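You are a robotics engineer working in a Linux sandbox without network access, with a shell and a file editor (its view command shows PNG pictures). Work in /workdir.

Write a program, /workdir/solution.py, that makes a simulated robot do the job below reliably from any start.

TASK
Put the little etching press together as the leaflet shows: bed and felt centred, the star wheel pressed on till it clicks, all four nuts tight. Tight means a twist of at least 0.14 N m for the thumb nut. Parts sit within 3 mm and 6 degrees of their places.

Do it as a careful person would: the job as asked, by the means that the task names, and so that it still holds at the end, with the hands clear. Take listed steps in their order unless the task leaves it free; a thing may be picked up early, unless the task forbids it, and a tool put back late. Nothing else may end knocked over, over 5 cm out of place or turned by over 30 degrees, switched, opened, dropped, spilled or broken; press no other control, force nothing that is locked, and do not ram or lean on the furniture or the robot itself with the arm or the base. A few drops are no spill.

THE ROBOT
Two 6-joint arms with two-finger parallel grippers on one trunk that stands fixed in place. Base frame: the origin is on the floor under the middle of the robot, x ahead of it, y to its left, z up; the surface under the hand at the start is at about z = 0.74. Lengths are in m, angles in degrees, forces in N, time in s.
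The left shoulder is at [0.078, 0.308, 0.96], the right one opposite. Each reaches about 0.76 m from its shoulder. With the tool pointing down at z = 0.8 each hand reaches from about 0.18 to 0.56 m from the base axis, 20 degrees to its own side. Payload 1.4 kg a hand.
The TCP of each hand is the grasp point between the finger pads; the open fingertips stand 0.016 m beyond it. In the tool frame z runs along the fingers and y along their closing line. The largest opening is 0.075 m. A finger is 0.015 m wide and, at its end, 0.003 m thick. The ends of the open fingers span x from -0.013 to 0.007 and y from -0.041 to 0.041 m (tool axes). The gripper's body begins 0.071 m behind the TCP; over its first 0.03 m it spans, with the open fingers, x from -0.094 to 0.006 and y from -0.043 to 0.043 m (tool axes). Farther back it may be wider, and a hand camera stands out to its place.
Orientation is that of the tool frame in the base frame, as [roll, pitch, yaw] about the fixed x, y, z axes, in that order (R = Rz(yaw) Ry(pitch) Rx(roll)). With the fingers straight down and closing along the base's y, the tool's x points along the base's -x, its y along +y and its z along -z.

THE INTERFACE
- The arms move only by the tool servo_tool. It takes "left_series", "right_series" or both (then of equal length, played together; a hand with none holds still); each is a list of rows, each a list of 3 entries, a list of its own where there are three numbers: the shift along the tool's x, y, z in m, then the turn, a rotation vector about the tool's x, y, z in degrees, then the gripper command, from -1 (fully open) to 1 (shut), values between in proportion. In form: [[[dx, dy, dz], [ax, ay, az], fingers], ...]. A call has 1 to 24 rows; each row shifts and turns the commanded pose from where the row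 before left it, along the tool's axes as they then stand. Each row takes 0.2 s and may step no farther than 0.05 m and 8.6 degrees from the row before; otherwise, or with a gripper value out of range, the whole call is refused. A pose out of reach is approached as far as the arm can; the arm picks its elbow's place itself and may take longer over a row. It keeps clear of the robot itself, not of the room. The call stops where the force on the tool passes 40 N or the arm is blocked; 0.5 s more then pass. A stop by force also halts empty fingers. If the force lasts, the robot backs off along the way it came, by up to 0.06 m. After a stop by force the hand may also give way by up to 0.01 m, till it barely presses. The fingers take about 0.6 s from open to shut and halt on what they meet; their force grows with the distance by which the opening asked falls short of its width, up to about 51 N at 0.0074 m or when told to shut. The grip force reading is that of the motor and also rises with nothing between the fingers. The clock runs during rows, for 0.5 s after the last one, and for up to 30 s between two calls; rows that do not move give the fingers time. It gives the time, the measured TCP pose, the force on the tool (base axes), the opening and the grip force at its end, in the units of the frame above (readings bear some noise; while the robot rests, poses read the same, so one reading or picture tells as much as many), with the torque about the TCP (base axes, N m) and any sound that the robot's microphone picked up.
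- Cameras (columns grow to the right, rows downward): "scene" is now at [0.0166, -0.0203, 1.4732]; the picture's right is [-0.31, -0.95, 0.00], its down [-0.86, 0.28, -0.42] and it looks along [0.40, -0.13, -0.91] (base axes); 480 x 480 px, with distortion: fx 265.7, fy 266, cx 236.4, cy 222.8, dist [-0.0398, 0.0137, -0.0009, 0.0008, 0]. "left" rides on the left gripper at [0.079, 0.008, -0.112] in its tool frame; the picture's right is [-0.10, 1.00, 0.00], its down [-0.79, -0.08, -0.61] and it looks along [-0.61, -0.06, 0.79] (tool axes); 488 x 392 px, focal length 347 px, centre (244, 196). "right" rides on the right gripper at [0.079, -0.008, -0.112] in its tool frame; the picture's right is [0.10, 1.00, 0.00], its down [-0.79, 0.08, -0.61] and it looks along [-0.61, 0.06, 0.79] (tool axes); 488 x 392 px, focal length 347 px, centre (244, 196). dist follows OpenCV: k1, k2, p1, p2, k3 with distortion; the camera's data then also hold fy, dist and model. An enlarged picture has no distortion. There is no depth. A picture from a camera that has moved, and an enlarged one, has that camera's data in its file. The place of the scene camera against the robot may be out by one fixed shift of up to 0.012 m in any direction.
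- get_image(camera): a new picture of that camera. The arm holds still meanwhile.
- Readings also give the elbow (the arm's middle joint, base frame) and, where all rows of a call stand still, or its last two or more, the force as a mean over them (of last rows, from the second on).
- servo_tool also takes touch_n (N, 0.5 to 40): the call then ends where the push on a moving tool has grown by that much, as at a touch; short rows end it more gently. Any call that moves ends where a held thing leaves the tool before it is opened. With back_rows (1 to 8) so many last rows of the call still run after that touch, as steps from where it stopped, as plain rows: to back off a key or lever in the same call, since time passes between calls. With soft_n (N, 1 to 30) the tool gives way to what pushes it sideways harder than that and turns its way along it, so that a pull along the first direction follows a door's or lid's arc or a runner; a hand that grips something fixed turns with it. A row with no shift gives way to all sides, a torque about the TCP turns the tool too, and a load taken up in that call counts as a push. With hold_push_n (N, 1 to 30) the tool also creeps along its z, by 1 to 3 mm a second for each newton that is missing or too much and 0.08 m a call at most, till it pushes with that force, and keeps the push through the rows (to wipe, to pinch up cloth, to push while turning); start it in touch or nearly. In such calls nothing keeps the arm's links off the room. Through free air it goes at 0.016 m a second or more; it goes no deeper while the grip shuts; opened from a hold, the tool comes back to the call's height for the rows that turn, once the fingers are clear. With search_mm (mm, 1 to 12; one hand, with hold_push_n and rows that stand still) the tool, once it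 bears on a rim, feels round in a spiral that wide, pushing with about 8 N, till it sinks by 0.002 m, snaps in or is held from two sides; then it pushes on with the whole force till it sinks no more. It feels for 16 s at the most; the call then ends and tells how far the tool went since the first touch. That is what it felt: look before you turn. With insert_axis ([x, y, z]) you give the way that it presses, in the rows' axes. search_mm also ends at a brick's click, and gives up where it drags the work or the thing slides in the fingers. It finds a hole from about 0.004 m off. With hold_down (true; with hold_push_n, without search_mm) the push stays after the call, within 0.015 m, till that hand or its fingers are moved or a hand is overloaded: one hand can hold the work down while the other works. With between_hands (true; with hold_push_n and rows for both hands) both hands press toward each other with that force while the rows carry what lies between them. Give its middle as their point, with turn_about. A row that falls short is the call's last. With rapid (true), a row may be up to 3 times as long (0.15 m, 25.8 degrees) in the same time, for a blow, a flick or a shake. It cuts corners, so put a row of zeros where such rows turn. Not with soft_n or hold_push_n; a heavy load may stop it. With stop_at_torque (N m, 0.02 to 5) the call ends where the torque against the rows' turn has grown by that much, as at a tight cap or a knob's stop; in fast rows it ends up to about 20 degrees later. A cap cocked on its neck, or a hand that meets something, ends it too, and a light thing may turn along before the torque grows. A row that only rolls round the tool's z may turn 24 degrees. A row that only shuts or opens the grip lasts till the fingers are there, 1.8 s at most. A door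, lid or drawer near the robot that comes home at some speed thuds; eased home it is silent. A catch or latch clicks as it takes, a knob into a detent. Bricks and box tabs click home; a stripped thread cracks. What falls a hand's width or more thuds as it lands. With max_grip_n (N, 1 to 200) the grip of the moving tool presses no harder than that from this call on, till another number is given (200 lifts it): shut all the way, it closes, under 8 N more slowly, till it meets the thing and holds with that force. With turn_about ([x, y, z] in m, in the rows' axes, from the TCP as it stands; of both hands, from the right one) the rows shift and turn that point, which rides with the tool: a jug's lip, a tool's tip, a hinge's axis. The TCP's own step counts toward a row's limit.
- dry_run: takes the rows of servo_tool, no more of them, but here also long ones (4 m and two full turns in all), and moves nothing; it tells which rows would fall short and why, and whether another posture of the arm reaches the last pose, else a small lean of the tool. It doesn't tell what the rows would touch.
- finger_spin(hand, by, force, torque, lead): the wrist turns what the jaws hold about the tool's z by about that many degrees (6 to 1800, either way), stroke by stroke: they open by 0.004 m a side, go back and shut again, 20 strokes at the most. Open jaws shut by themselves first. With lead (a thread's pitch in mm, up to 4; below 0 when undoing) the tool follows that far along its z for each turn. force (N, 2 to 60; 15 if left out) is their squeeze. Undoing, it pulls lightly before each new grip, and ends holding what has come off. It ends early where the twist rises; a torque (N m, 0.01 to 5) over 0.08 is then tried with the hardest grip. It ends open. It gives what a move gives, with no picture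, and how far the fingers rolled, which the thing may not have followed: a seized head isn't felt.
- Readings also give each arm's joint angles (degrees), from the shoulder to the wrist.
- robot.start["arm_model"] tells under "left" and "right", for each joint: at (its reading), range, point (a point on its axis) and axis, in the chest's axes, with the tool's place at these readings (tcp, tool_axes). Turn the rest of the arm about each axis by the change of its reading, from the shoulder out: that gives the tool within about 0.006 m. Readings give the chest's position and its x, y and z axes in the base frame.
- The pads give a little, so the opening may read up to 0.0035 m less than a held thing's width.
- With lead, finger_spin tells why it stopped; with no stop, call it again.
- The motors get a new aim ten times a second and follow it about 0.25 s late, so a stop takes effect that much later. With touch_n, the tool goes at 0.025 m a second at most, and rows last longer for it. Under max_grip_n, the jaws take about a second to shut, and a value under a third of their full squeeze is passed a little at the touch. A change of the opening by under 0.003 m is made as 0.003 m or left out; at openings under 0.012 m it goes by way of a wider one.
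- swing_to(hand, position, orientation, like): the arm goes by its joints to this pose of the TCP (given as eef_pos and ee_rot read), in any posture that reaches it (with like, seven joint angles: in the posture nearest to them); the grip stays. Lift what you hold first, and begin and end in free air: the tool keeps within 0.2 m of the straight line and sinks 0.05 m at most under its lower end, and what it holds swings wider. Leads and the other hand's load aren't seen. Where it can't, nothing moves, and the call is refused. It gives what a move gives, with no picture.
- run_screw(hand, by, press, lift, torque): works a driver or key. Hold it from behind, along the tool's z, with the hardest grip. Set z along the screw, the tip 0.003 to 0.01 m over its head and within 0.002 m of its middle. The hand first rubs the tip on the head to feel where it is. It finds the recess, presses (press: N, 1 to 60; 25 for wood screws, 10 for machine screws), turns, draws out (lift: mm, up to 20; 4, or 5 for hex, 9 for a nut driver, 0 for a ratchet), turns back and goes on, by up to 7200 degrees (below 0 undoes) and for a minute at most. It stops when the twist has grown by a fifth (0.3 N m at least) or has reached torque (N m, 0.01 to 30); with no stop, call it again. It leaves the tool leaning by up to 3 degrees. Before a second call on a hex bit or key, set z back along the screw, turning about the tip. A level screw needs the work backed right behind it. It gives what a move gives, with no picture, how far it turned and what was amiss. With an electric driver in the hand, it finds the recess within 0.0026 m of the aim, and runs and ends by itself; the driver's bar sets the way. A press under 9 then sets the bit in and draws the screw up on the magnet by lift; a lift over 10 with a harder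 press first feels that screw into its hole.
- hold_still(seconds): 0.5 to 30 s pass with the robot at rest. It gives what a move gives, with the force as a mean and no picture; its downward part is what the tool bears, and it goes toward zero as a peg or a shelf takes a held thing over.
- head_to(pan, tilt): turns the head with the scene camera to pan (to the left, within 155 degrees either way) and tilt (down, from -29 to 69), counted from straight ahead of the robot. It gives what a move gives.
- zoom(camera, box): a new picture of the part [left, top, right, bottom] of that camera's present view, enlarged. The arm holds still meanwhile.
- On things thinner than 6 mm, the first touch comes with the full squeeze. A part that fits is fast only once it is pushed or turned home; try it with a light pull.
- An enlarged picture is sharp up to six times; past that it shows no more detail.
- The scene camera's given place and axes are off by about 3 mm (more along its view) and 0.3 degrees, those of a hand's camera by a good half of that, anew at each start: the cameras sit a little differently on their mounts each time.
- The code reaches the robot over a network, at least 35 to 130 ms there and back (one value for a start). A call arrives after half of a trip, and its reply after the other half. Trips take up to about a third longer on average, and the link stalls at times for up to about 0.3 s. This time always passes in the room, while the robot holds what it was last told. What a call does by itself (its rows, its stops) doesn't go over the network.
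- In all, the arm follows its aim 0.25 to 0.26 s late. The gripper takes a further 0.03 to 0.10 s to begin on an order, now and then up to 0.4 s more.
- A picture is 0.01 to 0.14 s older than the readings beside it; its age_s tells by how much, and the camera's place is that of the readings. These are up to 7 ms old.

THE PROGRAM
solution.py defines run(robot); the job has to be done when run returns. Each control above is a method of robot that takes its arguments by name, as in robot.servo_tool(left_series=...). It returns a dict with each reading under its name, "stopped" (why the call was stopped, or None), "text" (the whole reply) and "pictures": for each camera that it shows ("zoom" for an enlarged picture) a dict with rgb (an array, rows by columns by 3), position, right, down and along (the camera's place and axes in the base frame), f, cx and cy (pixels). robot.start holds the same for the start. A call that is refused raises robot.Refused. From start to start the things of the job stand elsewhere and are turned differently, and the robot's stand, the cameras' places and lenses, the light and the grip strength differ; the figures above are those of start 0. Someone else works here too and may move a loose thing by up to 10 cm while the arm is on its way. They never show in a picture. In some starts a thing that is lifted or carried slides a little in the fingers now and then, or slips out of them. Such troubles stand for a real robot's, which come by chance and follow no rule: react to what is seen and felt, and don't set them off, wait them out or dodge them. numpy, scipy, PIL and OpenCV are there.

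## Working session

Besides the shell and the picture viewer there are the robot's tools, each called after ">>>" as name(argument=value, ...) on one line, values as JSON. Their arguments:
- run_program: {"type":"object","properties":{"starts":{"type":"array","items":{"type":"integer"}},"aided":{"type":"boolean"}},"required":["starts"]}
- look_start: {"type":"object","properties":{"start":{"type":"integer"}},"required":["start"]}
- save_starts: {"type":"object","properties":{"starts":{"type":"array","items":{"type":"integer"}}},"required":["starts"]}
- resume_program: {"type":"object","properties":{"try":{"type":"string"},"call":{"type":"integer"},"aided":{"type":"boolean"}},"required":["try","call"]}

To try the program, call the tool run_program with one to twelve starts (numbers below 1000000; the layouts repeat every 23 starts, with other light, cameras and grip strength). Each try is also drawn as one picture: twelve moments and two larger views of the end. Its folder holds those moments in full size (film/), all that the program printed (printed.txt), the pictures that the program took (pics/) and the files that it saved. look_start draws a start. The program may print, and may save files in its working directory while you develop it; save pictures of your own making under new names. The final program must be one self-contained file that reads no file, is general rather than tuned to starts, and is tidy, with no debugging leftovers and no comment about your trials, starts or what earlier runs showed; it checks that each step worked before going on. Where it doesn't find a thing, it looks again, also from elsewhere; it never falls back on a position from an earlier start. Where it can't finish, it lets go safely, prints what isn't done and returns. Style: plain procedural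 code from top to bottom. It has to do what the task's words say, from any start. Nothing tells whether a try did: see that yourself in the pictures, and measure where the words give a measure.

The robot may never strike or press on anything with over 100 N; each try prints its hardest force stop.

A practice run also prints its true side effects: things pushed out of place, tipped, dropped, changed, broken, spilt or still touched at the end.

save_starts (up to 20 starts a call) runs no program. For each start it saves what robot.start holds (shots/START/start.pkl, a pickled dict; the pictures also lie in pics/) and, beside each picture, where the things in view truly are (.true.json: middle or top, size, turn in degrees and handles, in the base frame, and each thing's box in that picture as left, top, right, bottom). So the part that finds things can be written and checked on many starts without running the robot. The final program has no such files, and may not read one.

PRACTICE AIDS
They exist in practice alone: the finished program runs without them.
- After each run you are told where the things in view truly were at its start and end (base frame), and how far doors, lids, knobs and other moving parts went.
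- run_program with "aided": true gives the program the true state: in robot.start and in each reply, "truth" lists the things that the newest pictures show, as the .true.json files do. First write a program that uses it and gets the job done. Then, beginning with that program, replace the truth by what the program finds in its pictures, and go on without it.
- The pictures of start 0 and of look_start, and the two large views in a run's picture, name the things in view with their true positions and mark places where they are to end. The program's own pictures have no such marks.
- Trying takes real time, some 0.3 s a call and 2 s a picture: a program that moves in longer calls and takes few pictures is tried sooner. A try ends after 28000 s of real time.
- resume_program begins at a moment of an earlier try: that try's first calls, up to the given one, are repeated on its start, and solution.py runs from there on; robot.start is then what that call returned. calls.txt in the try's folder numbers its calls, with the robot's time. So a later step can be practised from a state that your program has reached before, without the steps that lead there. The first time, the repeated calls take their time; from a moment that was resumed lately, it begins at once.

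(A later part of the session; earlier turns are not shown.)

>>> run_program(starts=[18,20,21,22,23,30])

```text
start 18: the program ran to its end; ended at 2939 s after 1517 calls; force stops 0; side effects: none; picture: runs/037_start18/film.png
truly, at the start (base frame, m): press base middle [0.543, 0.081, 0.817], turned -179.0 degrees; side cheek middle [0.655, 0.37, 0.805], turned -90.0 degrees; pressure block middle [0.504, 0.417, 0.763], turned -28.0 degrees; bridge bar middle [0.575, 0.37, 0.762], turned -90.0 degrees; guide roller middle [0.5, 0.28, 0.756], turned -90.0 degrees; side cheek middle [0.655, 0.26, 0.805], turned -90.0 degrees; pressure block middle [0.495, 0.34, 0.763], turned -90.0 degrees; bridge bar middle [0.575, 0.26, 0.762], turned -90.0 degrees; guide roller middle [0.5, 0.228, 0.756], turned -90.0 degrees; long drive roller middle [0.467, -0.131, 0.764], turned -91.0 degrees; black top roller middle [0.477, -0.194, 0.764], turned -91.0 degrees; press bed middle [0.649, -0.215, 0.762], turned -91.0 degrees; press felt middle [0.566, -0.243, 0.759], turned -91.0 degrees; star wheel middle [0.455, -0.28, 0.765], turned -46.0 degrees; thumb nut middle [0.392, 0.37, 0.756], turned -166.0 degrees; thumb nut middle [0.537, 0.329, 0.756], turned -64.0 degrees
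truly, at the end (base frame, m): press base middle [0.443, 0.062, 0.817], turned -106.0 degrees; side cheek middle [0.479, 0.052, 0.812], turned -106.0 degrees; pressure block middle [0.406, 0.073, 0.862], turned 74.0 degrees; bridge bar middle [0.406, 0.073, 0.881], turned 73.0 degrees; guide roller middle [0.421, -0.013, 0.806], turned -106.0 degrees; side cheek middle [0.406, 0.073, 0.812], turned -106.0 degrees; pressure block middle [0.479, 0.052, 0.862], turned -106.0 degrees; bridge bar middle [0.479, 0.052, 0.881], turned -107.0 degrees; guide roller middle [0.466, 0.137, 0.806], turned -106.0 degrees; long drive roller middle [0.431, 0.066, 0.798], turned -106.0 degrees; black top roller middle [0.442, 0.062, 0.843], turned -106.0 degrees; press bed middle [0.443, 0.062, 0.818], turned 76.0 degrees; press felt middle [0.441, 0.062, 0.825], turned 74.0 degrees; star wheel middle [0.371, 0.083, 0.798], turned 74.0 degrees; thumb nut middle [0.414, 0.099, 0.895], turned -76.0 degrees; thumb nut middle [0.398, 0.046, 0.895], turned -77.0 degrees
see scene drive True 0.68 n28 s0.7 [  5.8   1.  -10.6   0.    0.    0.1] 
[1507 t2911]    see scene bed True 0.79 n147 s3.4 [ 3.2 -0.8 -4.2  0.1  0.1  0.2] 
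[1507 t2911] measure True bed miss [ 0.3 -0.1  0.4 -0.7 -0.2 -1.5] in hand  
[1509 t2917]    slide left miss [ 0.2  0.3  3.8 -0.1 -0.4 -0. ] F [ 1.   0.6 -1. ]
[1512 t2923]    see scene base True 0.69 n647 s1.2 [-1.5 -0.3  2.2 -0.   0.  -0.1] 
[1512 t2923]    see scene cheek True 0.80 n112 s0.8 [-0.9 -0.1  1.1  0.  -0.   0.1] 
[1512 t2923]    see scene cheek True 0.78 n235 s1.1 [-0.7  0.   0.8  0.   0.  -0.1] 
[1512 t2923]    see scene bridge True 0.84 n128 s0.8 [ 1.4  0.5 -2.4  0.1  0.1  0. ] 
[1512 t2923]    see scene bridge True 0.83 n127 s1.0 [ 0.9  0.2 -1.7 -0.1 -0.1  0.2] 
[1512 t2923]    see scene felt True 0.81 n196 s2.6 [-1.8 -0.   1.9 -0.3 -0.5 -0.1] 
[1512 t2923]    see scene drive True 0.61 n36 s1.1 [  8.9   1.6 -16.4   0.    0.    0.1] 
[1512 t2923]    see scene bed True 0.77 n268 s2.2 [ 1.  -0.  -1.1  0.3  0.3  0.5] 
[1512 t2923] measure True bed miss [ 0.2 -0.4  0.4 -0.5 -0.3 -1.9] in hand  
[1515 t2932]    see left base True 0.76 n442 s1.2 [-0.   0.8  0.   0.1  0.1  0.1] 
[1515 t2932]    see left cheek True 0.78 n124 s1.9 [ 0.  -0.5 -0.6 -0.1  0.  -0.1] 
[1515 t2932]    see left cheek True 0.82 n194 s1.2 [-0.1 -0.1 -0.3 -0.   0.1  0.1] 
[1515 t2932]    see left bridge True 0.83 n167 s2.5 [ 0.7  0.1 -1.2 -0.4 -0.2  0.1] 
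[1515 t2932]    see left bridge True 0.84 n158 s2.3 [-0.4  0.2  0.6 -0.4  0.3  0.1] 
[1515 t2932]    see left felt True 0.79 n157 s1.9 [-0.9  0.1  1.5  0.1 -0.2  0.4] 
[1515 t2932]    see left drive False 0.81 n20 s0.7 [ 0.2 -0.  -0.5 -0.  -0.  -0. ] 
[1515 t2932]    see left bed True 0.80 n215 s2.4 [ 0.6  0.1 -0.5 -0.4  0.3  0.1] 
[1515 t2932] measure True bed miss [ 0.6 -0.6  0.4 -0.4 -0.  -1.9] in hand  
[1517 t2939] centre [[-0.6, 0.6, 0.0], [0.5, -2.0, 0.0]]
[1517 t2939] checkpoint trouble?
The press is put together.
[1517 t2939] checkpoint end
[1517 t2939] END [('cheek', [0.7, -0.9, 0.4]), ('cheek', [0.3, -0.1, 0.2]), ('bed', [0.6, -0.6, 0.4]), ('bridge', [0.9, 0.4, 0.7]), ('bridge', [1.1, -0.9, 1.3]), ('felt', [-0.5, 2.0, 1.1]), ('guide', [-0.8, 1.6, -0.6]), ('guide', [1.5, 0.5, -0.2]), ('drive', [0.4, -0.2, 0.8]), ('top', [-0.6, 0.3, 0.4]), ('wheel', [0.0, -0.3, 0.1]), ('block', [0.7, 0.3, 0.8]), ('block', [0.6, 0.3, 0.3]), ('nut', [-0.8, 0.6, -2.5]), ('nut', [-0.1, 0.7, -1.4]), ('nut', [-0.4, 0.4, -2.0]), ('nut', [-0.1, 0.6, -1.8])]
[1517 t2939] cpu 329 rss 484

start 20: the program ran to its end; ended at 5802 s after 3608 calls; force stops 0; side effects: none; picture: runs/037_start20/film.png
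truly, at the start (base frame, m): press base middle [0.531, -0.057, 0.817], turned -128.0 degrees; side cheek middle [0.655, 0.27, 0.805], turned -90.0 degrees; pressure block middle [0.495, 0.3, 0.763], turned -90.0 degrees; bridge bar middle [0.566, 0.294, 0.761], turned -78.0 degrees; guide roller middle [0.5, 0.18, 0.756], turned -90.0 degrees; side cheek middle [0.655, 0.16, 0.805], turned -90.0 degrees; pressure block middle [0.404, 0.207, 0.763], turned 60.0 degrees; bridge bar middle [0.575, 0.16, 0.762], turned -90.0 degrees; guide roller middle [0.5, 0.128, 0.756], turned -90.0 degrees; long drive roller middle [0.468, -0.236, 0.764], turned -90.0 degrees; black top roller middle [0.48, -0.298, 0.764], turned -90.0 degrees; press bed middle [0.652, -0.315, 0.762], turned -90.0 degrees; press felt middle [0.57, -0.345, 0.759], turned -90.0 degrees; star wheel middle [0.46, -0.385, 0.765], turned -45.0 degrees; thumb nut middle [0.377, 0.254, 0.752], turned -91.0 degrees; thumb nut middle [0.457, 0.238, 0.756], turned -83.0 degrees
truly, at the end (base frame, m): press base middle [0.417, -0.037, 0.817], turned -104.0 degrees; side cheek middle [0.455, -0.045, 0.812], turned -104.0 degrees; bridge bar middle [0.454, -0.046, 0.881], turned -104.0 degrees; guide roller middle [0.437, 0.039, 0.806], turned -104.0 degrees; side cheek middle [0.381, -0.027, 0.812], turned -104.0 degrees; pressure block middle [0.455, -0.046, 0.862], turned 76.0 degrees; bridge bar middle [0.381, -0.028, 0.881], turned -104.0 degrees; guide roller middle [0.399, -0.112, 0.806], turned -104.0 degrees; black top roller middle [0.418, -0.036, 0.842], turned -104.0 degrees; press bed middle [0.416, -0.036, 0.818], turned 76.0 degrees; press felt middle [0.418, -0.036, 0.825], turned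 -104.0 degrees; star wheel middle [0.347, -0.017, 0.798], turned 76.0 degrees; thumb nut middle [0.427, 0.419, 0.752], turned -134.0 degrees; thumb nut middle [0.374, -0.054, 0.901], turned 160.0 degrees; thumb nut middle [0.461, -0.019, 0.901], turned -80.0 degrees; thumb nut middle [0.447, -0.073, 0.901], turned -104.0 degrees
] F [-0.3  1.5  8.8]
[3587 t5767]    slide left miss [-0.8 -0.3  3.5  0.  -0.1 -0.1] F [-0.1 -1.3 -1.2]
[3588 t5767]    see left nut True 0.75 n214 s3.5 [ 0.7  1.4  0.6 -4.3  5.5  0.5] 
[3588 t5767] put_down [432. 412. 752. -12. -95. -58.] 
[3588 t5767] set_aside True nut cpu5
[3588 t5767] checkpoint nut
[3591 t5776]    see left nut True 0.79 n217 s1.4 [ 0.7 -0.3 -0.1 -1.4  1.  -0.1] 
[3592 t5777]    slide left miss [-2.  -2.3  0.5 -0.7  0.6 -0.4] F [ 0.9  0.4 -2.1]
[3593 t5779] arrive [ 0.2  0.4  0.6 -0.1  0.1 -0.4] 
[3594 t5779]    see left nut True 0.78 n217 s2.2 [-0.6  0.1 -1.1 -0.3  0.4  0.1] 
[3595 t5781] arrive [-0.  -0.1  0.9  0.  -0.2 -0.1] 
[3596 t5784]    slide left miss [-0.7  0.2 -0.9 -0.2  0.2 -0.1] F [-0.1  0.   1.4]
[3597 t5785] grip nut left True cost 14.6 open 22.7 hold [  11.    3.    9.   14. -109.   10.] lean 20 
[3598 t5787]    slide left miss [ 0.  -0.3  3.   0.  -0.2 -0. ] F [ 0.2 -0.2 -2.5]
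[3599 t5787]    see left nut True 0.78 n151 s0.8 [ 0.2 -0.7 -0.1  0.9 -0.9  0.1] 
[3601 t5789]    see left nut True 0.77 n151 s0.2 [ 0.3 -0.3 -0.3  0.  -0.1  0. ] 
[3602 t5790]    slide left miss [ 1.5 -0.2 -0.8 -0.  -0.3 -0.3] F [-0.7  0.4  0.4]
[3603 t5792]   STOP servo_tool stopped in row 8 (left hand): touch
[3603 t5792]    slide left miss [ 1.6  0.7 -3.6  0.3 -0.7  0. ] F [-2.5 -0.3  4.5]
[3605 t5795]    slide left miss [-0.4 -0.   3.8  0.  -0.1  0. ] F [ 1.3 -0.6 -1.6]
[3606 t5795]    see left nut True 0.71 n219 s3.1 [ 5.7  6.2  0.7  6.3 -5.1  0.1] 
[3606 t5795] put_down [433. 412. 752. -19. -91. -51.] 
[3606 t5795] set_aside True nut cpu6
[3606 t5795] checkpoint nut
[3606 t5795] TROUBLE no headway with the nut ['attempt', 'attempt', 'f', 'mount']
Trouble: no headway with the nut
[3606 t5795] checkpoint trouble?
[3607 t5798]    slide left miss [-0.3 -0.3 -0.7  0.  -0.1 -0. ] F [ 0.5 -0.1 -2.2]
Not done: a nut is not in its place; a nut is not tight; a nut is not tight; a nut is not tight; a nut is not tight
[3608 t5802] checkpoint end
[3608 t5802] END [('cheek', [-0.1, -0.1, -0.1]), ('cheek', [0.2, -0.9, 0.1]), ('bed', [0.0, 0.9, 1.4]), ('bridge', [-1.1, -0.3, 0.9]), ('bridge', [-0.8, 0.3, 0.4]), ('felt', [-0.3, 0.3, -0.1]), ('guide', [-0.7, -0.1, -0.0]), ('guide', [0.6, 0.4, -0.8]), ('drive', [2.2, -0.3, -2.9]), ('top', [0.3, 1.0, -0.2]), ('wheel', [1.7, -0.4, -1.7]), ('block', [-0.7, -0.4, 0.1]), ('block', [-0.0, 0.2, 0.8]), ('nut', [0.9, 1.2, -7.0]), ('nut', [-0.4, -0.1, -7.0]), ('nut', [-0.3, 0.3, -7.4])]
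[3608 t5802] cpu 1056 rss 533

start 21: the program ran to its end; ended at 1192 s after 648 calls; force stops 0; side effects: none; picture: runs/037_start21/film.png
truly, at the start (base frame, m): press base middle [0.501, -0.048, 0.817], turned -99.0 degrees; side cheek middle [0.605, 0.27, 0.805], turned -90.0 degrees; pressure block middle [0.431, 0.32, 0.763], turned 53.0 degrees; bridge bar middle [0.502, 0.316, 0.757], turned -121.0 degrees; guide roller middle [0.45, 0.18, 0.756], turned -90.0 degrees; side cheek middle [0.605, 0.16, 0.805], turned -90.0 degrees; pressure block middle [0.422, 0.216, 0.763], turned -166.0 degrees; bridge bar middle [0.525, 0.16, 0.762], turned -90.0 degrees; guide roller middle [0.45, 0.128, 0.756], turned -90.0 degrees; long drive roller middle [0.418, -0.236, 0.764], turned -90.0 degrees; black top roller middle [0.43, -0.298, 0.764], turned -90.0 degrees; press bed middle [0.602, -0.315, 0.762], turned -90.0 degrees; press felt middle [0.52, -0.345, 0.759], turned -90.0 degrees; star wheel middle [0.41, -0.385, 0.765], turned -45.0 degrees; thumb nut middle [0.371, 0.14, 0.756], turned -89.0 degrees; thumb nut middle [0.387, 0.321, 0.756], turned 154.0 degrees
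truly, at the end (base frame, m): press base middle [0.398, -0.012, 0.817], turned -163.0 degrees; side cheek middle [0.409, -0.048, 0.812], turned -164.0 degrees; pressure block middle [0.409, -0.049, 0.862], turned 17.0 degrees; bridge bar middle [0.502, 0.316, 0.757], turned -121.0 degrees; guide roller middle [0.472, 0.01, 0.806], turned -163.0 degrees; side cheek middle [0.387, 0.025, 0.812], turned -163.0 degrees; pressure block middle [0.387, 0.025, 0.862], turned -163.0 degrees; bridge bar middle [0.408, -0.048, 0.881], turned 17.0 degrees; guide roller middle [0.323, -0.034, 0.806], turned -163.0 degrees; black top roller middle [0.399, -0.012, 0.842], turned 17.0 degrees; press bed middle [0.404, -0.008, 0.818], turned 16.0 degrees; press felt middle [0.4, -0.009, 0.825], turned 17.0 degrees; star wheel middle [0.378, 0.06, 0.798], turned 17.0 degrees; thumb nut middle [0.371, 0.14, 0.756], turned -89.0 degrees; thumb nut middle [0.387, 0.321, 0.756], turned 154.0 degrees; thumb nut middle [0.35, 0.188, 0.756], turned 38.0 degrees
.8 -0.3 -0.3  0.1] 
[640 t1162] register bridge q0.70 [ 513.  309.  767.  -50.   74. -110.] 
[640 t1162] set_aside False bridge 
[640 t1162] draw_nearer False [ 513.  309.  767.  -50.   74. -110.] 
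[640 t1162] set_aside False bridge 
[640 t1162] TROUBLE no way to take the bridge ['advance', 'advance', 'fetch', 'get_at']
Trouble: no way to take the bridge
[640 t1162] checkpoint trouble?
[644 t1162] follow_base False [ 405.  -18.  744.   -0.   -0. -164.] 
[644 t1162]    see scene nut True 0.80 n73 s0.4 [-0.7 -0.5  1.5  0.2 -0.  -0.4] 
[644 t1162]    see scene nut True 0.80 n73 s0.2 [-2.2 -1.9  4.4 -0.   0.1  0.2] 
[644 t1162]    see scene nut True 0.80 n69 s0.2 [-2.5 -1.1  5.4 -0.1  0.1  0.1] 
[644 t1162]    see scene nut True 0.83 n74 s0.4 [ 0.1 -0.   0.1 -0.2 -0.2  0.1] 
[644 t1162] register bridge q0.66 [ 512.  309.  768.  -51.   73. -111.] 
[644 t1162] set_aside False bridge 
[644 t1162] draw_nearer False [ 512.  309.  768.  -51.   73. -111.] 
[644 t1162] set_aside False bridge 
[644 t1162] TROUBLE no way to take the bridge ['advance', 'advance', 'fetch', 'get_at']
Trouble: no way to take the bridge
[644 t1162] checkpoint trouble?
[648 t1162] follow_base False [ 405.  -18.  744.   -0.   -0. -164.] 
[648 t1162]    see scene nut True 0.81 n73 s0.3 [-0.7 -0.5  1.7  0.2 -0.1 -0.2] 
[648 t1162]    see scene nut True 0.81 n72 s0.2 [-1.6 -1.5  3.3  0.  -0.1  0.1] 
[648 t1162]    see scene nut True 0.82 n69 s0.3 [-1.7 -0.7  3.7  0.1  0.1  0.2] 
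[648 t1162]    see scene nut True 0.83 n75 s0.4 [-0.2 -0.4  0.6 -0.2 -0.2  0.1] 
[648 t1162] register bridge q0.66 [478. 271. 791.  93. -56. 136.] 
[648 t1162] set_aside False bridge 
[648 t1162] draw_nearer False [478. 271. 791.  93. -56. 136.] 
[648 t1162] set_aside False bridge 
[648 t1162] TROUBLE no way to take the bridge ['advance', 'advance', 'fetch', 'get_at']
Trouble: no way to take the bridge
[648 t1162] checkpoint trouble?
Not done: a bridge is not in its place; a nut is not in its place; the bed is not in the middle; a nut is not tight; a nut is not tight; a nut is not tight; a nut is not tight
[648 t1162] checkpoint end
[648 t1162] END [('cheek', [0.8, -0.7, -0.1]), ('cheek', [0.6, 0.5, -0.6]), ('bed', [3.8, 2.1, -0.4]), ('bridge', [0.5, -1.0, -1.5]), ('felt', [-0.6, 1.2, -1.0]), ('guide', [0.2, -0.2, -0.3]), ('guide', [-0.1, -0.7, -0.4]), ('drive', [-0.9, -0.0, -1.6]), ('top', [0.2, -0.9, 0.1]), ('wheel', [0.0, 1.7, 0.2]), ('block', [0.0, -0.1, -0.3]), ('block', [0.3, 0.2, 0.1])]
[648 t1162] cpu 251 rss 509

start 22: the program ran to its end; ended at 2893 s after 1508 calls; force stops 0; side effects: none; picture: runs/037_start22/film.png
truly, at the start (base frame, m): press base middle [0.403, -0.158, 0.817], turned 6.0 degrees; side cheek middle [0.605, 0.22, 0.805], turned -90.0 degrees; pressure block middle [0.477, 0.274, 0.763], turned -168.0 degrees; bridge bar middle [0.521, 0.236, 0.76], turned -91.0 degrees; guide roller middle [0.45, 0.13, 0.756], turned -90.0 degrees; side cheek middle [0.605, 0.11, 0.805], turned -90.0 degrees; pressure block middle [0.445, 0.19, 0.763], turned -90.0 degrees; bridge bar middle [0.525, 0.11, 0.762], turned -90.0 degrees; guide roller middle [0.45, 0.078, 0.756], turned -90.0 degrees; long drive roller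 middle [0.418, -0.286, 0.764], turned -90.0 degrees; black top roller middle [0.43, -0.348, 0.764], turned -90.0 degrees; press bed middle [0.602, -0.365, 0.762], turned -90.0 degrees; press felt middle [0.52, -0.395, 0.759], turned -90.0 degrees; star wheel middle [0.396, -0.462, 0.765], turned 174.0 degrees; thumb nut middle [0.421, 0.267, 0.756], turned 32.0 degrees; thumb nut middle [0.368, 0.194, 0.756], turned -90.0 degrees
truly, at the end (base frame, m): press base middle [0.401, -0.058, 0.817], turned 15.0 degrees; side cheek middle [0.391, -0.02, 0.812], turned -165.0 degrees; pressure block middle [0.392, -0.02, 0.862], turned -165.0 degrees; bridge bar middle [0.391, -0.021, 0.881], turned 15.0 degrees; guide roller middle [0.476, -0.038, 0.806], turned -165.0 degrees; side cheek middle [0.411, -0.095, 0.812], turned -165.0 degrees; pressure block middle [0.411, -0.095, 0.862], turned 15.0 degrees; bridge bar middle [0.411, -0.094, 0.881], turned 15.0 degrees; guide roller middle [0.325, -0.077, 0.806], turned -165.0 degrees; long drive roller middle [0.404, -0.067, 0.798], turned 15.0 degrees; black top roller middle [0.401, -0.058, 0.843], turned 15.0 degrees; press bed middle [0.4, -0.058, 0.818], turned 16.0 degrees; press felt middle [0.4, -0.057, 0.825], turned 16.0 degrees; star wheel middle [0.42, -0.128, 0.798], turned -165.0 degrees; thumb nut middle [0.364, -0.028, 0.895], turned 120.0 degrees; thumb nut middle [0.383, -0.102, 0.895], turned -150.0 degrees
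]
[1496 t2863]    slide right miss [ 1.  -0.1  1.  -0.  -0.2 -0.1] F [-1.4 -0.3 -0.1]
[1497 t2865] stroke 3 - 8 [0.03 0.03 0.41] [-0.4 -1.1  1.2] open 22.6 [ 0.9  0.9 -0.   0.3 -0.2  2.5] h 1.77
[1500 t2868]    slide right miss [-1.5 -1.2  3.  -0.1  0.2  0. ] F [-0.6 -0.2 -0.8]
[1500 t2868] checkpoint screw
[1503 t2877]    see scene base True 0.78 n618 s3.3 [-1.4 -0.4  2.1 -0.1 -0.  -0.4] 
[1503 t2877]    see scene cheek True 0.82 n102 s0.8 [ 4.2 -0.8 -7.8 -0.   0.  -0.1] 
[1503 t2877]    see scene cheek True 0.81 n218 s2.4 [ 3.4  0.2 -6.3  0.  -0.  -0.4] 
[1503 t2877]    see scene bridge True 0.81 n120 s4.1 [ 1.6 -1.4 -0.6 -0.4  0.9  0.9] 
[1503 t2877]    see scene bridge True 0.74 n129 s3.7 [-6.9  0.1 14.4 -0.4  0.3  0.1] 
[1503 t2877]    see scene felt True 0.86 n150 s1.9 [ 0.1  0.7 -1.3 -0.2  0.4  0.1] 
[1503 t2877]    see scene drive False 0.73 n19 s0.6 [-1.8  0.2  3.1 -0.1 -0.  -0. ] 
[1503 t2877]    see scene bed True 0.83 n304 s2.3 [ 3.9  0.  -7.9  0.4 -0.4  0.3] 
[1503 t2877] measure True bed miss [ 1.3 -0.2 -0.2 -1.6  1.1 -0.9] in hand  
[1506 t2885]    see right base True 0.75 n295 s3.0 [-0.6 -0.5  2.1  0.4  0.1 -0.3] 
[1506 t2885]    see right cheek True 0.80 n118 s1.7 [ 1.3 -0.5 -1.8  0.   0.1  0.1] 
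[1506 t2885]    see right cheek True 0.69 n192 s1.3 [ 0.5  0.  -1.   0.  -0.  -0.2] 
[1506 t2885]    see right bridge True 0.79 n92 s3.4 [ 0.2 -0.4  0.6 -0.2  0.8  0.6] 
[1506 t2885]    see right bridge True 0.78 n89 s1.6 [-0.7  0.   0.9 -0.2  0.3  0.3] 
[1506 t2885]    see right felt True 0.80 n165 s0.7 [-1.4  0.2  1.8  0.4  0.1  0.3] 
[1506 t2885]    see right drive False 0.67 n13 s1.0 [ 1.  -0.3 -1.7 -0.  -0.   0. ] 
[1506 t2885]    see right bed True 0.83 n143 s1.0 [ 1.3 -0.3 -2.6 -2.2 -0.7  0.3] 
[1506 t2885] measure True bed miss [ 0.5  0.6  2.9  3.1  1.8 -1.3] in hand  
[1508 t2893] centre [[-0.5, -0.6, 0.0], [-1.7, 1.2, 0.0]]
[1508 t2893] checkpoint trouble?
The press is put together.
[1508 t2893] checkpoint end
[1508 t2893] END [('cheek', [-0.6, 0.7, -0.1]), ('cheek', [-0.7, -0.6, -0.2]), ('bed', [0.5, 0.6, 2.9]), ('bridge', [-0.5, -0.3, 0.4]), ('bridge', [-0.4, -0.6, 0.4]), ('felt', [1.7, -1.2, -0.8]), ('guide', [1.1, -1.5, -1.2]), ('guide', [0.0, -0.1, -0.6]), ('drive', [-0.2, 0.4, 1.5]), ('top', [0.3, 1.0, 0.8]), ('wheel', [0.4, -0.2, -1.8]), ('block', [-0.8, -0.2, 0.0]), ('block', [-0.0, 0.1, 0.6]), ('nut', [0.4, 1.3, -1.9]), ('nut', [0.3, 0.3, -1.7]), ('nut', [-0.2, 0.5, -2.1]), ('nut', [1.0, 0.4, 0.0])]
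[1508 t2893] cpu 342 rss 530

start 23: the program ran to its end; ended at 4442 s after 2330 calls; force stops 0; side effects: none; picture: runs/037_start23/film.png
truly, at the start (base frame, m): press base middle [0.382, -0.159, 0.817], turned -4.0 degrees; side cheek middle [0.555, 0.17, 0.805], turned -90.0 degrees; pressure block middle [0.381, 0.218, 0.763], turned 144.0 degrees; bridge bar middle [0.475, 0.17, 0.762], turned -90.0 degrees; guide roller middle [0.4, 0.08, 0.756], turned -90.0 degrees; side cheek middle [0.555, 0.06, 0.805], turned -90.0 degrees; pressure block middle [0.295, 0.095, 0.763], turned -94.0 degrees; bridge bar middle [0.475, 0.06, 0.762], turned -90.0 degrees; guide roller middle [0.4, 0.028, 0.756], turned -90.0 degrees; long drive roller middle [0.38, -0.327, 0.764], turned -93.0 degrees; black top roller middle [0.389, -0.389, 0.764], turned -93.0 degrees; press bed middle [0.56, -0.415, 0.762], turned -93.0 degrees; press felt middle [0.476, -0.441, 0.759], turned -93.0 degrees; star wheel middle [0.321, -0.507, 0.765], turned 99.0 degrees; thumb nut middle [0.297, 0.223, 0.756], turned 25.0 degrees; thumb nut middle [0.295, 0.171, 0.756], turned -135.0 degrees
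truly, at the end (base frame, m): press base middle [0.352, -0.07, 0.817], turned 1.0 degrees; side cheek middle [0.351, -0.031, 0.812], turned -179.0 degrees; pressure block middle [0.353, -0.108, 0.862], turned 2.0 degrees; bridge bar middle [0.354, -0.108, 0.881], turned 2.0 degrees; guide roller middle [0.43, -0.068, 0.806], turned 1.0 degrees; side cheek middle [0.353, -0.108, 0.812], turned -178.0 degrees; pressure block middle [0.352, -0.031, 0.862], turned -179.0 degrees; bridge bar middle [0.352, -0.031, 0.881], turned 1.0 degrees; guide roller middle [0.275, -0.072, 0.806], turned -179.0 degrees; long drive roller middle [0.352, -0.08, 0.798], turned -179.0 degrees; black top roller middle [0.352, -0.071, 0.842], turned 1.0 degrees; press bed middle [0.351, -0.069, 0.818], turned 1.0 degrees; press felt middle [0.352, -0.07, 0.825], turned 1.0 degrees; star wheel middle [0.353, -0.142, 0.798], turned 1.0 degrees; thumb nut middle [0.323, -0.032, 0.895], turned 107.0 degrees; thumb nut middle [0.381, -0.107, 0.892], turned -80.0 degrees
 TROUBLE no way to turn a nut ['f', 'screw', 'screw', 'stroke_for']
Trouble: no way to turn a nut
[2324 t4396] checkpoint trouble?
[2324 t4396] screw 3 <function is_tight at 0x7f58bb4ee2a0>
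[2324 t4396] TROUBLE no way to turn a nut ['f', 'screw', 'screw', 'stroke_for']
Trouble: no way to turn a nut
[2325 t4396]    see scene base True 0.76 n602 s3.1 [-3.8 -0.4  5.5  0.2  0.  -0.4] 
[2325 t4396]    see scene cheek True 0.75 n164 s3.2 [-1.6 -0.6  3.   0.2 -0.1 -0.5] 
[2325 t4396]    see scene cheek True 0.75 n120 s1.9 [-2.5  0.1  3.6 -0.  -0.  -0.1] 
[2325 t4396]    see scene bridge True 0.71 n98 s3.1 [-1.2 -1.1  3.6 -0.  -0.1 -0.6] 
[2325 t4396]    see scene bridge True 0.61 n179 s4.1 [-13.6   8.8  17.  -10.7   4.2   1.7] 
[2325 t4396]    see scene felt True 0.84 n222 s2.2 [-1.5 -0.4  1.   0.  -0.5  0.1] 
[2325 t4396]    see scene drive False 0.79 n14 s0.4 [ 1.2 -0.3 -2.8 -0.   0.   0. ] 
[2325 t4396]    see scene bed True 0.76 n292 s1.0 [-1.6 -0.1  0.7 -0.2 -0.1 -0.1] 
[2325 t4396] measure True bed miss [ 0.5 -0.1  1.9 -0.1  0.4  0.3] in hand  
[2328 t4434]    see right base True 0.75 n194 s1.9 [ 0.1 -1.1  1.1 -0.2 -0.  -0. ] 
[2328 t4434]    see right cheek True 0.81 n115 s2.0 [ 0.3  0.3 -0.2  0.1  0.1 -0.2] 
[2328 t4434]    see right cheek True 0.81 n91 s1.3 [-0.3  0.1 -0.   0.1  0.1  0. ] 
[2328 t4434]    see right bridge True 0.75 n61 s3.2 [ 0.6 -0.   0.6  0.1  0.2  0.5] 
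[2328 t4434]    see right bridge True 0.73 n53 s2.1 [ 4.5 -0.2  0.4 -3.1  2.4 -3.4] 
[2328 t4434]    see right felt True 0.81 n229 s2.2 [-0.   0.1  1.5  0.   0.3 -0. ] 
[2328 t4434]    see right drive False 0.75 n16 s1.3 [-1.   0.2  2.2  0.   0.  -0. ] 
[2328 t4434]    see right bed True 0.82 n197 s2.5 [ 2.2 -0.2 -2.8  0.  -0.2  0.1] 
[2328 t4434] measure True bed miss [-0.4  0.   2.1 -0.1  0.5  0.3] in hand  
[2330 t4441] centre [[0.4, -0.0, 0.0], [-0.9, -0.2, 0.0]]
[2330 t4441] checkpoint trouble?
Not done: a nut is not tight
[2330 t4441] checkpoint end
[2330 t4441] END [('cheek', [-0.1, -0.6, 0.0]), ('cheek', [-0.2, 0.7, -0.4]), ('bed', [-0.4, 0.0, 2.1]), ('bridge', [-0.6, -1.0, 1.7]), ('bridge', [2.5, -1.8, -14.8]), ('felt', [0.9, 0.2, 1.9]), ('guide', [0.9, -1.8, -0.9]), ('guide', [-0.3, 1.2, -0.3]), ('drive', [0.1, -1.4, 0.6]), ('top', [0.0, 1.9, 0.1]), ('wheel', [0.6, -0.1, -1.2]), ('block', [-0.1, 1.2, 0.2]), ('block', [-0.8, -0.1, -0.1]), ('nut', [-0.8, 0.4, 0.6]), ('nut', [-0.3, -0.2, -1.4]), ('nut', [1.1, -0.9, 1.2]), ('nut', [-0.1, 0.0, -2.7])]
[2330 t4441] cpu 606 rss 750

start 30: the program ran to its end; ended at 1270 s after 723 calls; force stops 0; side effects: none; picture: runs/037_start30/film.png
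truly, at the start (base frame, m): press base middle [0.507, -0.112, 0.817], turned 97.0 degrees; side cheek middle [0.605, 0.22, 0.805], turned -90.0 degrees; pressure block middle [0.445, 0.25, 0.763], turned -90.0 degrees; bridge bar middle [0.525, 0.22, 0.762], turned -90.0 degrees; guide roller middle [0.45, 0.13, 0.756], turned -90.0 degrees; side cheek middle [0.605, 0.11, 0.805], turned -90.0 degrees; pressure block middle [0.305, 0.07, 0.75], turned 173.0 degrees; bridge bar middle [0.525, 0.11, 0.762], turned -90.0 degrees; guide roller middle [0.45, 0.078, 0.756], turned -90.0 degrees; long drive roller middle [0.402, -0.288, 0.764], turned -88.0 degrees; black top roller middle [0.416, -0.35, 0.764], turned -88.0 degrees; press bed middle [0.588, -0.361, 0.762], turned -88.0 degrees; press felt middle [0.507, -0.394, 0.759], turned -88.0 degrees; star wheel middle [0.399, -0.438, 0.765], turned -43.0 degrees; thumb nut middle [0.382, 0.271, 0.756], turned -114.0 degrees; thumb nut middle [0.443, 0.195, 0.756], turned 133.0 degrees
truly, at the end (base frame, m): press base middle [0.403, -0.043, 0.817], turned 18.0 degrees; side cheek middle [0.391, -0.006, 0.812], turned -162.0 degrees; pressure block middle [0.391, -0.006, 0.862], turned 18.0 degrees; bridge bar middle [0.524, 0.22, 0.762], turned -90.0 degrees; guide roller middle [0.328, -0.066, 0.806], turned 18.0 degrees; side cheek middle [0.415, -0.08, 0.812], turned -162.0 degrees; pressure block middle [0.305, 0.07, 0.75], turned 173.0 degrees; bridge bar middle [0.524, 0.11, 0.762], turned -90.0 degrees; guide roller middle [0.477, -0.02, 0.806], turned -162.0 degrees; long drive roller middle [0.407, -0.053, 0.798], turned 18.0 degrees; black top roller middle [0.404, -0.044, 0.842], turned 18.0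 degrees; press bed middle [0.403, -0.045, 0.818], turned 17.0 degrees; press felt middle [0.402, -0.044, 0.825], turned 17.0 degrees; star wheel middle [0.426, -0.113, 0.798], turned -162.0 degrees; thumb nut middle [0.381, 0.271, 0.756], turned -114.0 degrees; thumb nut middle [0.442, 0.195, 0.756], turned 133.0 degrees
07]    see scene bridge True 0.86 n156 s1.0 [-2.2 -0.5  2.9  0.3 -0.2  0. ] 
[701 t1207]    see scene bridge True 0.85 n161 s0.8 [ 0.2  0.1 -0.5  0.3 -0.2  0. ] 
[701 t1207]    see scene nut True 0.72 n73 s0.4 [ 0.3  0.3 -0.9 -0.  -0.2 -0. ] 
[701 t1207]    see scene nut True 0.85 n70 s0.5 [-2.1 -0.9  3.2 -0.  -0.  -0.1] 
[701 t1207] register block q0.60 [ 295.   64.  750.  125.    5. -125.] 
[701 t1207] set_aside False block 
[701 t1207] TROUBLE no way to take the block ['advance', 'advance', 'fetch', 'get_at']
Trouble: no way to take the block
[701 t1207] checkpoint trouble?
[705 t1207] follow_base False [390. -53. 745.   0.   0.  16.] 
[705 t1207]    see scene bridge True 0.86 n157 s1.0 [-2.2 -0.5  2.9  0.3 -0.2  0. ] 
[705 t1207]    see scene bridge True 0.85 n161 s0.8 [ 0.3  0.1 -0.7  0.2 -0.1  0. ] 
[705 t1207]    see scene nut True 0.71 n73 s0.4 [ 0.3  0.3 -1.  -0.  -0.1 -0. ] 
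[705 t1207]    see scene nut True 0.85 n70 s0.4 [-1.8 -0.8  2.9 -0.  -0.   0. ] 
[718 t1207] follow_base False [390. -53. 745.   0.   0.  16.] 
[718 t1207]    see scene bridge True 0.86 n157 s1.0 [-1.7 -0.4  2.2  0.3 -0.2  0. ] 
[718 t1207]    see scene bridge True 0.85 n161 s0.8 [ 0.6  0.2 -1.   0.2 -0.1  0. ] 
[718 t1207]    see scene nut True 0.84 n72 s0.4 [-2.2 -1.7  4.3 -0.  -0.1  0.2] 
[718 t1207]    see scene nut True 0.85 n70 s0.4 [-2.3 -1.1  3.9 -0.1 -0.1 -0. ] 
[718 t1207]    see scene nut True 0.83 n60 s3.5 [ 6.  -2.9 -3.6 -0.2 -0.4  0.1] 
[718 t1207]    see scene nut True 0.72 n80 s1.1 [-16.1 -15.7  37.9   0.   -0.1  -0.1] 
[721 t1261]    see left bridge False 0.86 n15 s0.6 [ 0.9  0.3 -2.1  0.   0.   0. ] 
[721 t1261]    see left nut True 0.80 n58 s1.1 [-2.6 -0.3  1.6  0.1  0.2 -0. ] 
[721 t1261] register block q0.68 [293.  67. 757.  15. -96.  -7.] 
[723 t1270] set_aside False block cpu3
[723 t1270] TROUBLE no way to take the block ['advance', 'advance', 'fetch', 'get_at']
Trouble: no way to take the block
[723 t1270] checkpoint trouble?
Not done: a block is not in its place; a bridge is not in its place; a nut is not in its place; a nut is not tight; a nut is not tight; a nut is not tight; a nut is not tight
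[723 t1270] checkpoint end
[723 t1270] END [('cheek', [-0.7, 0.7, 0.1]), ('cheek', [-0.9, -0.5, 0.1]), ('bed', [-1.0, 1.8, 3.6]), ('felt', [0.6, 0.5, 0.1]), ('guide', [-0.1, -0.5, 0.1]), ('guide', [1.5, -0.7, -0.2]), ('drive', [0.1, -1.2, 1.1]), ('top', [-0.7, 1.2, 0.3]), ('wheel', [0.4, -0.3, -0.5]), ('block', [-0.3, -0.1, 0.9])]
[723 t1270] cpu 297 rss 647
```

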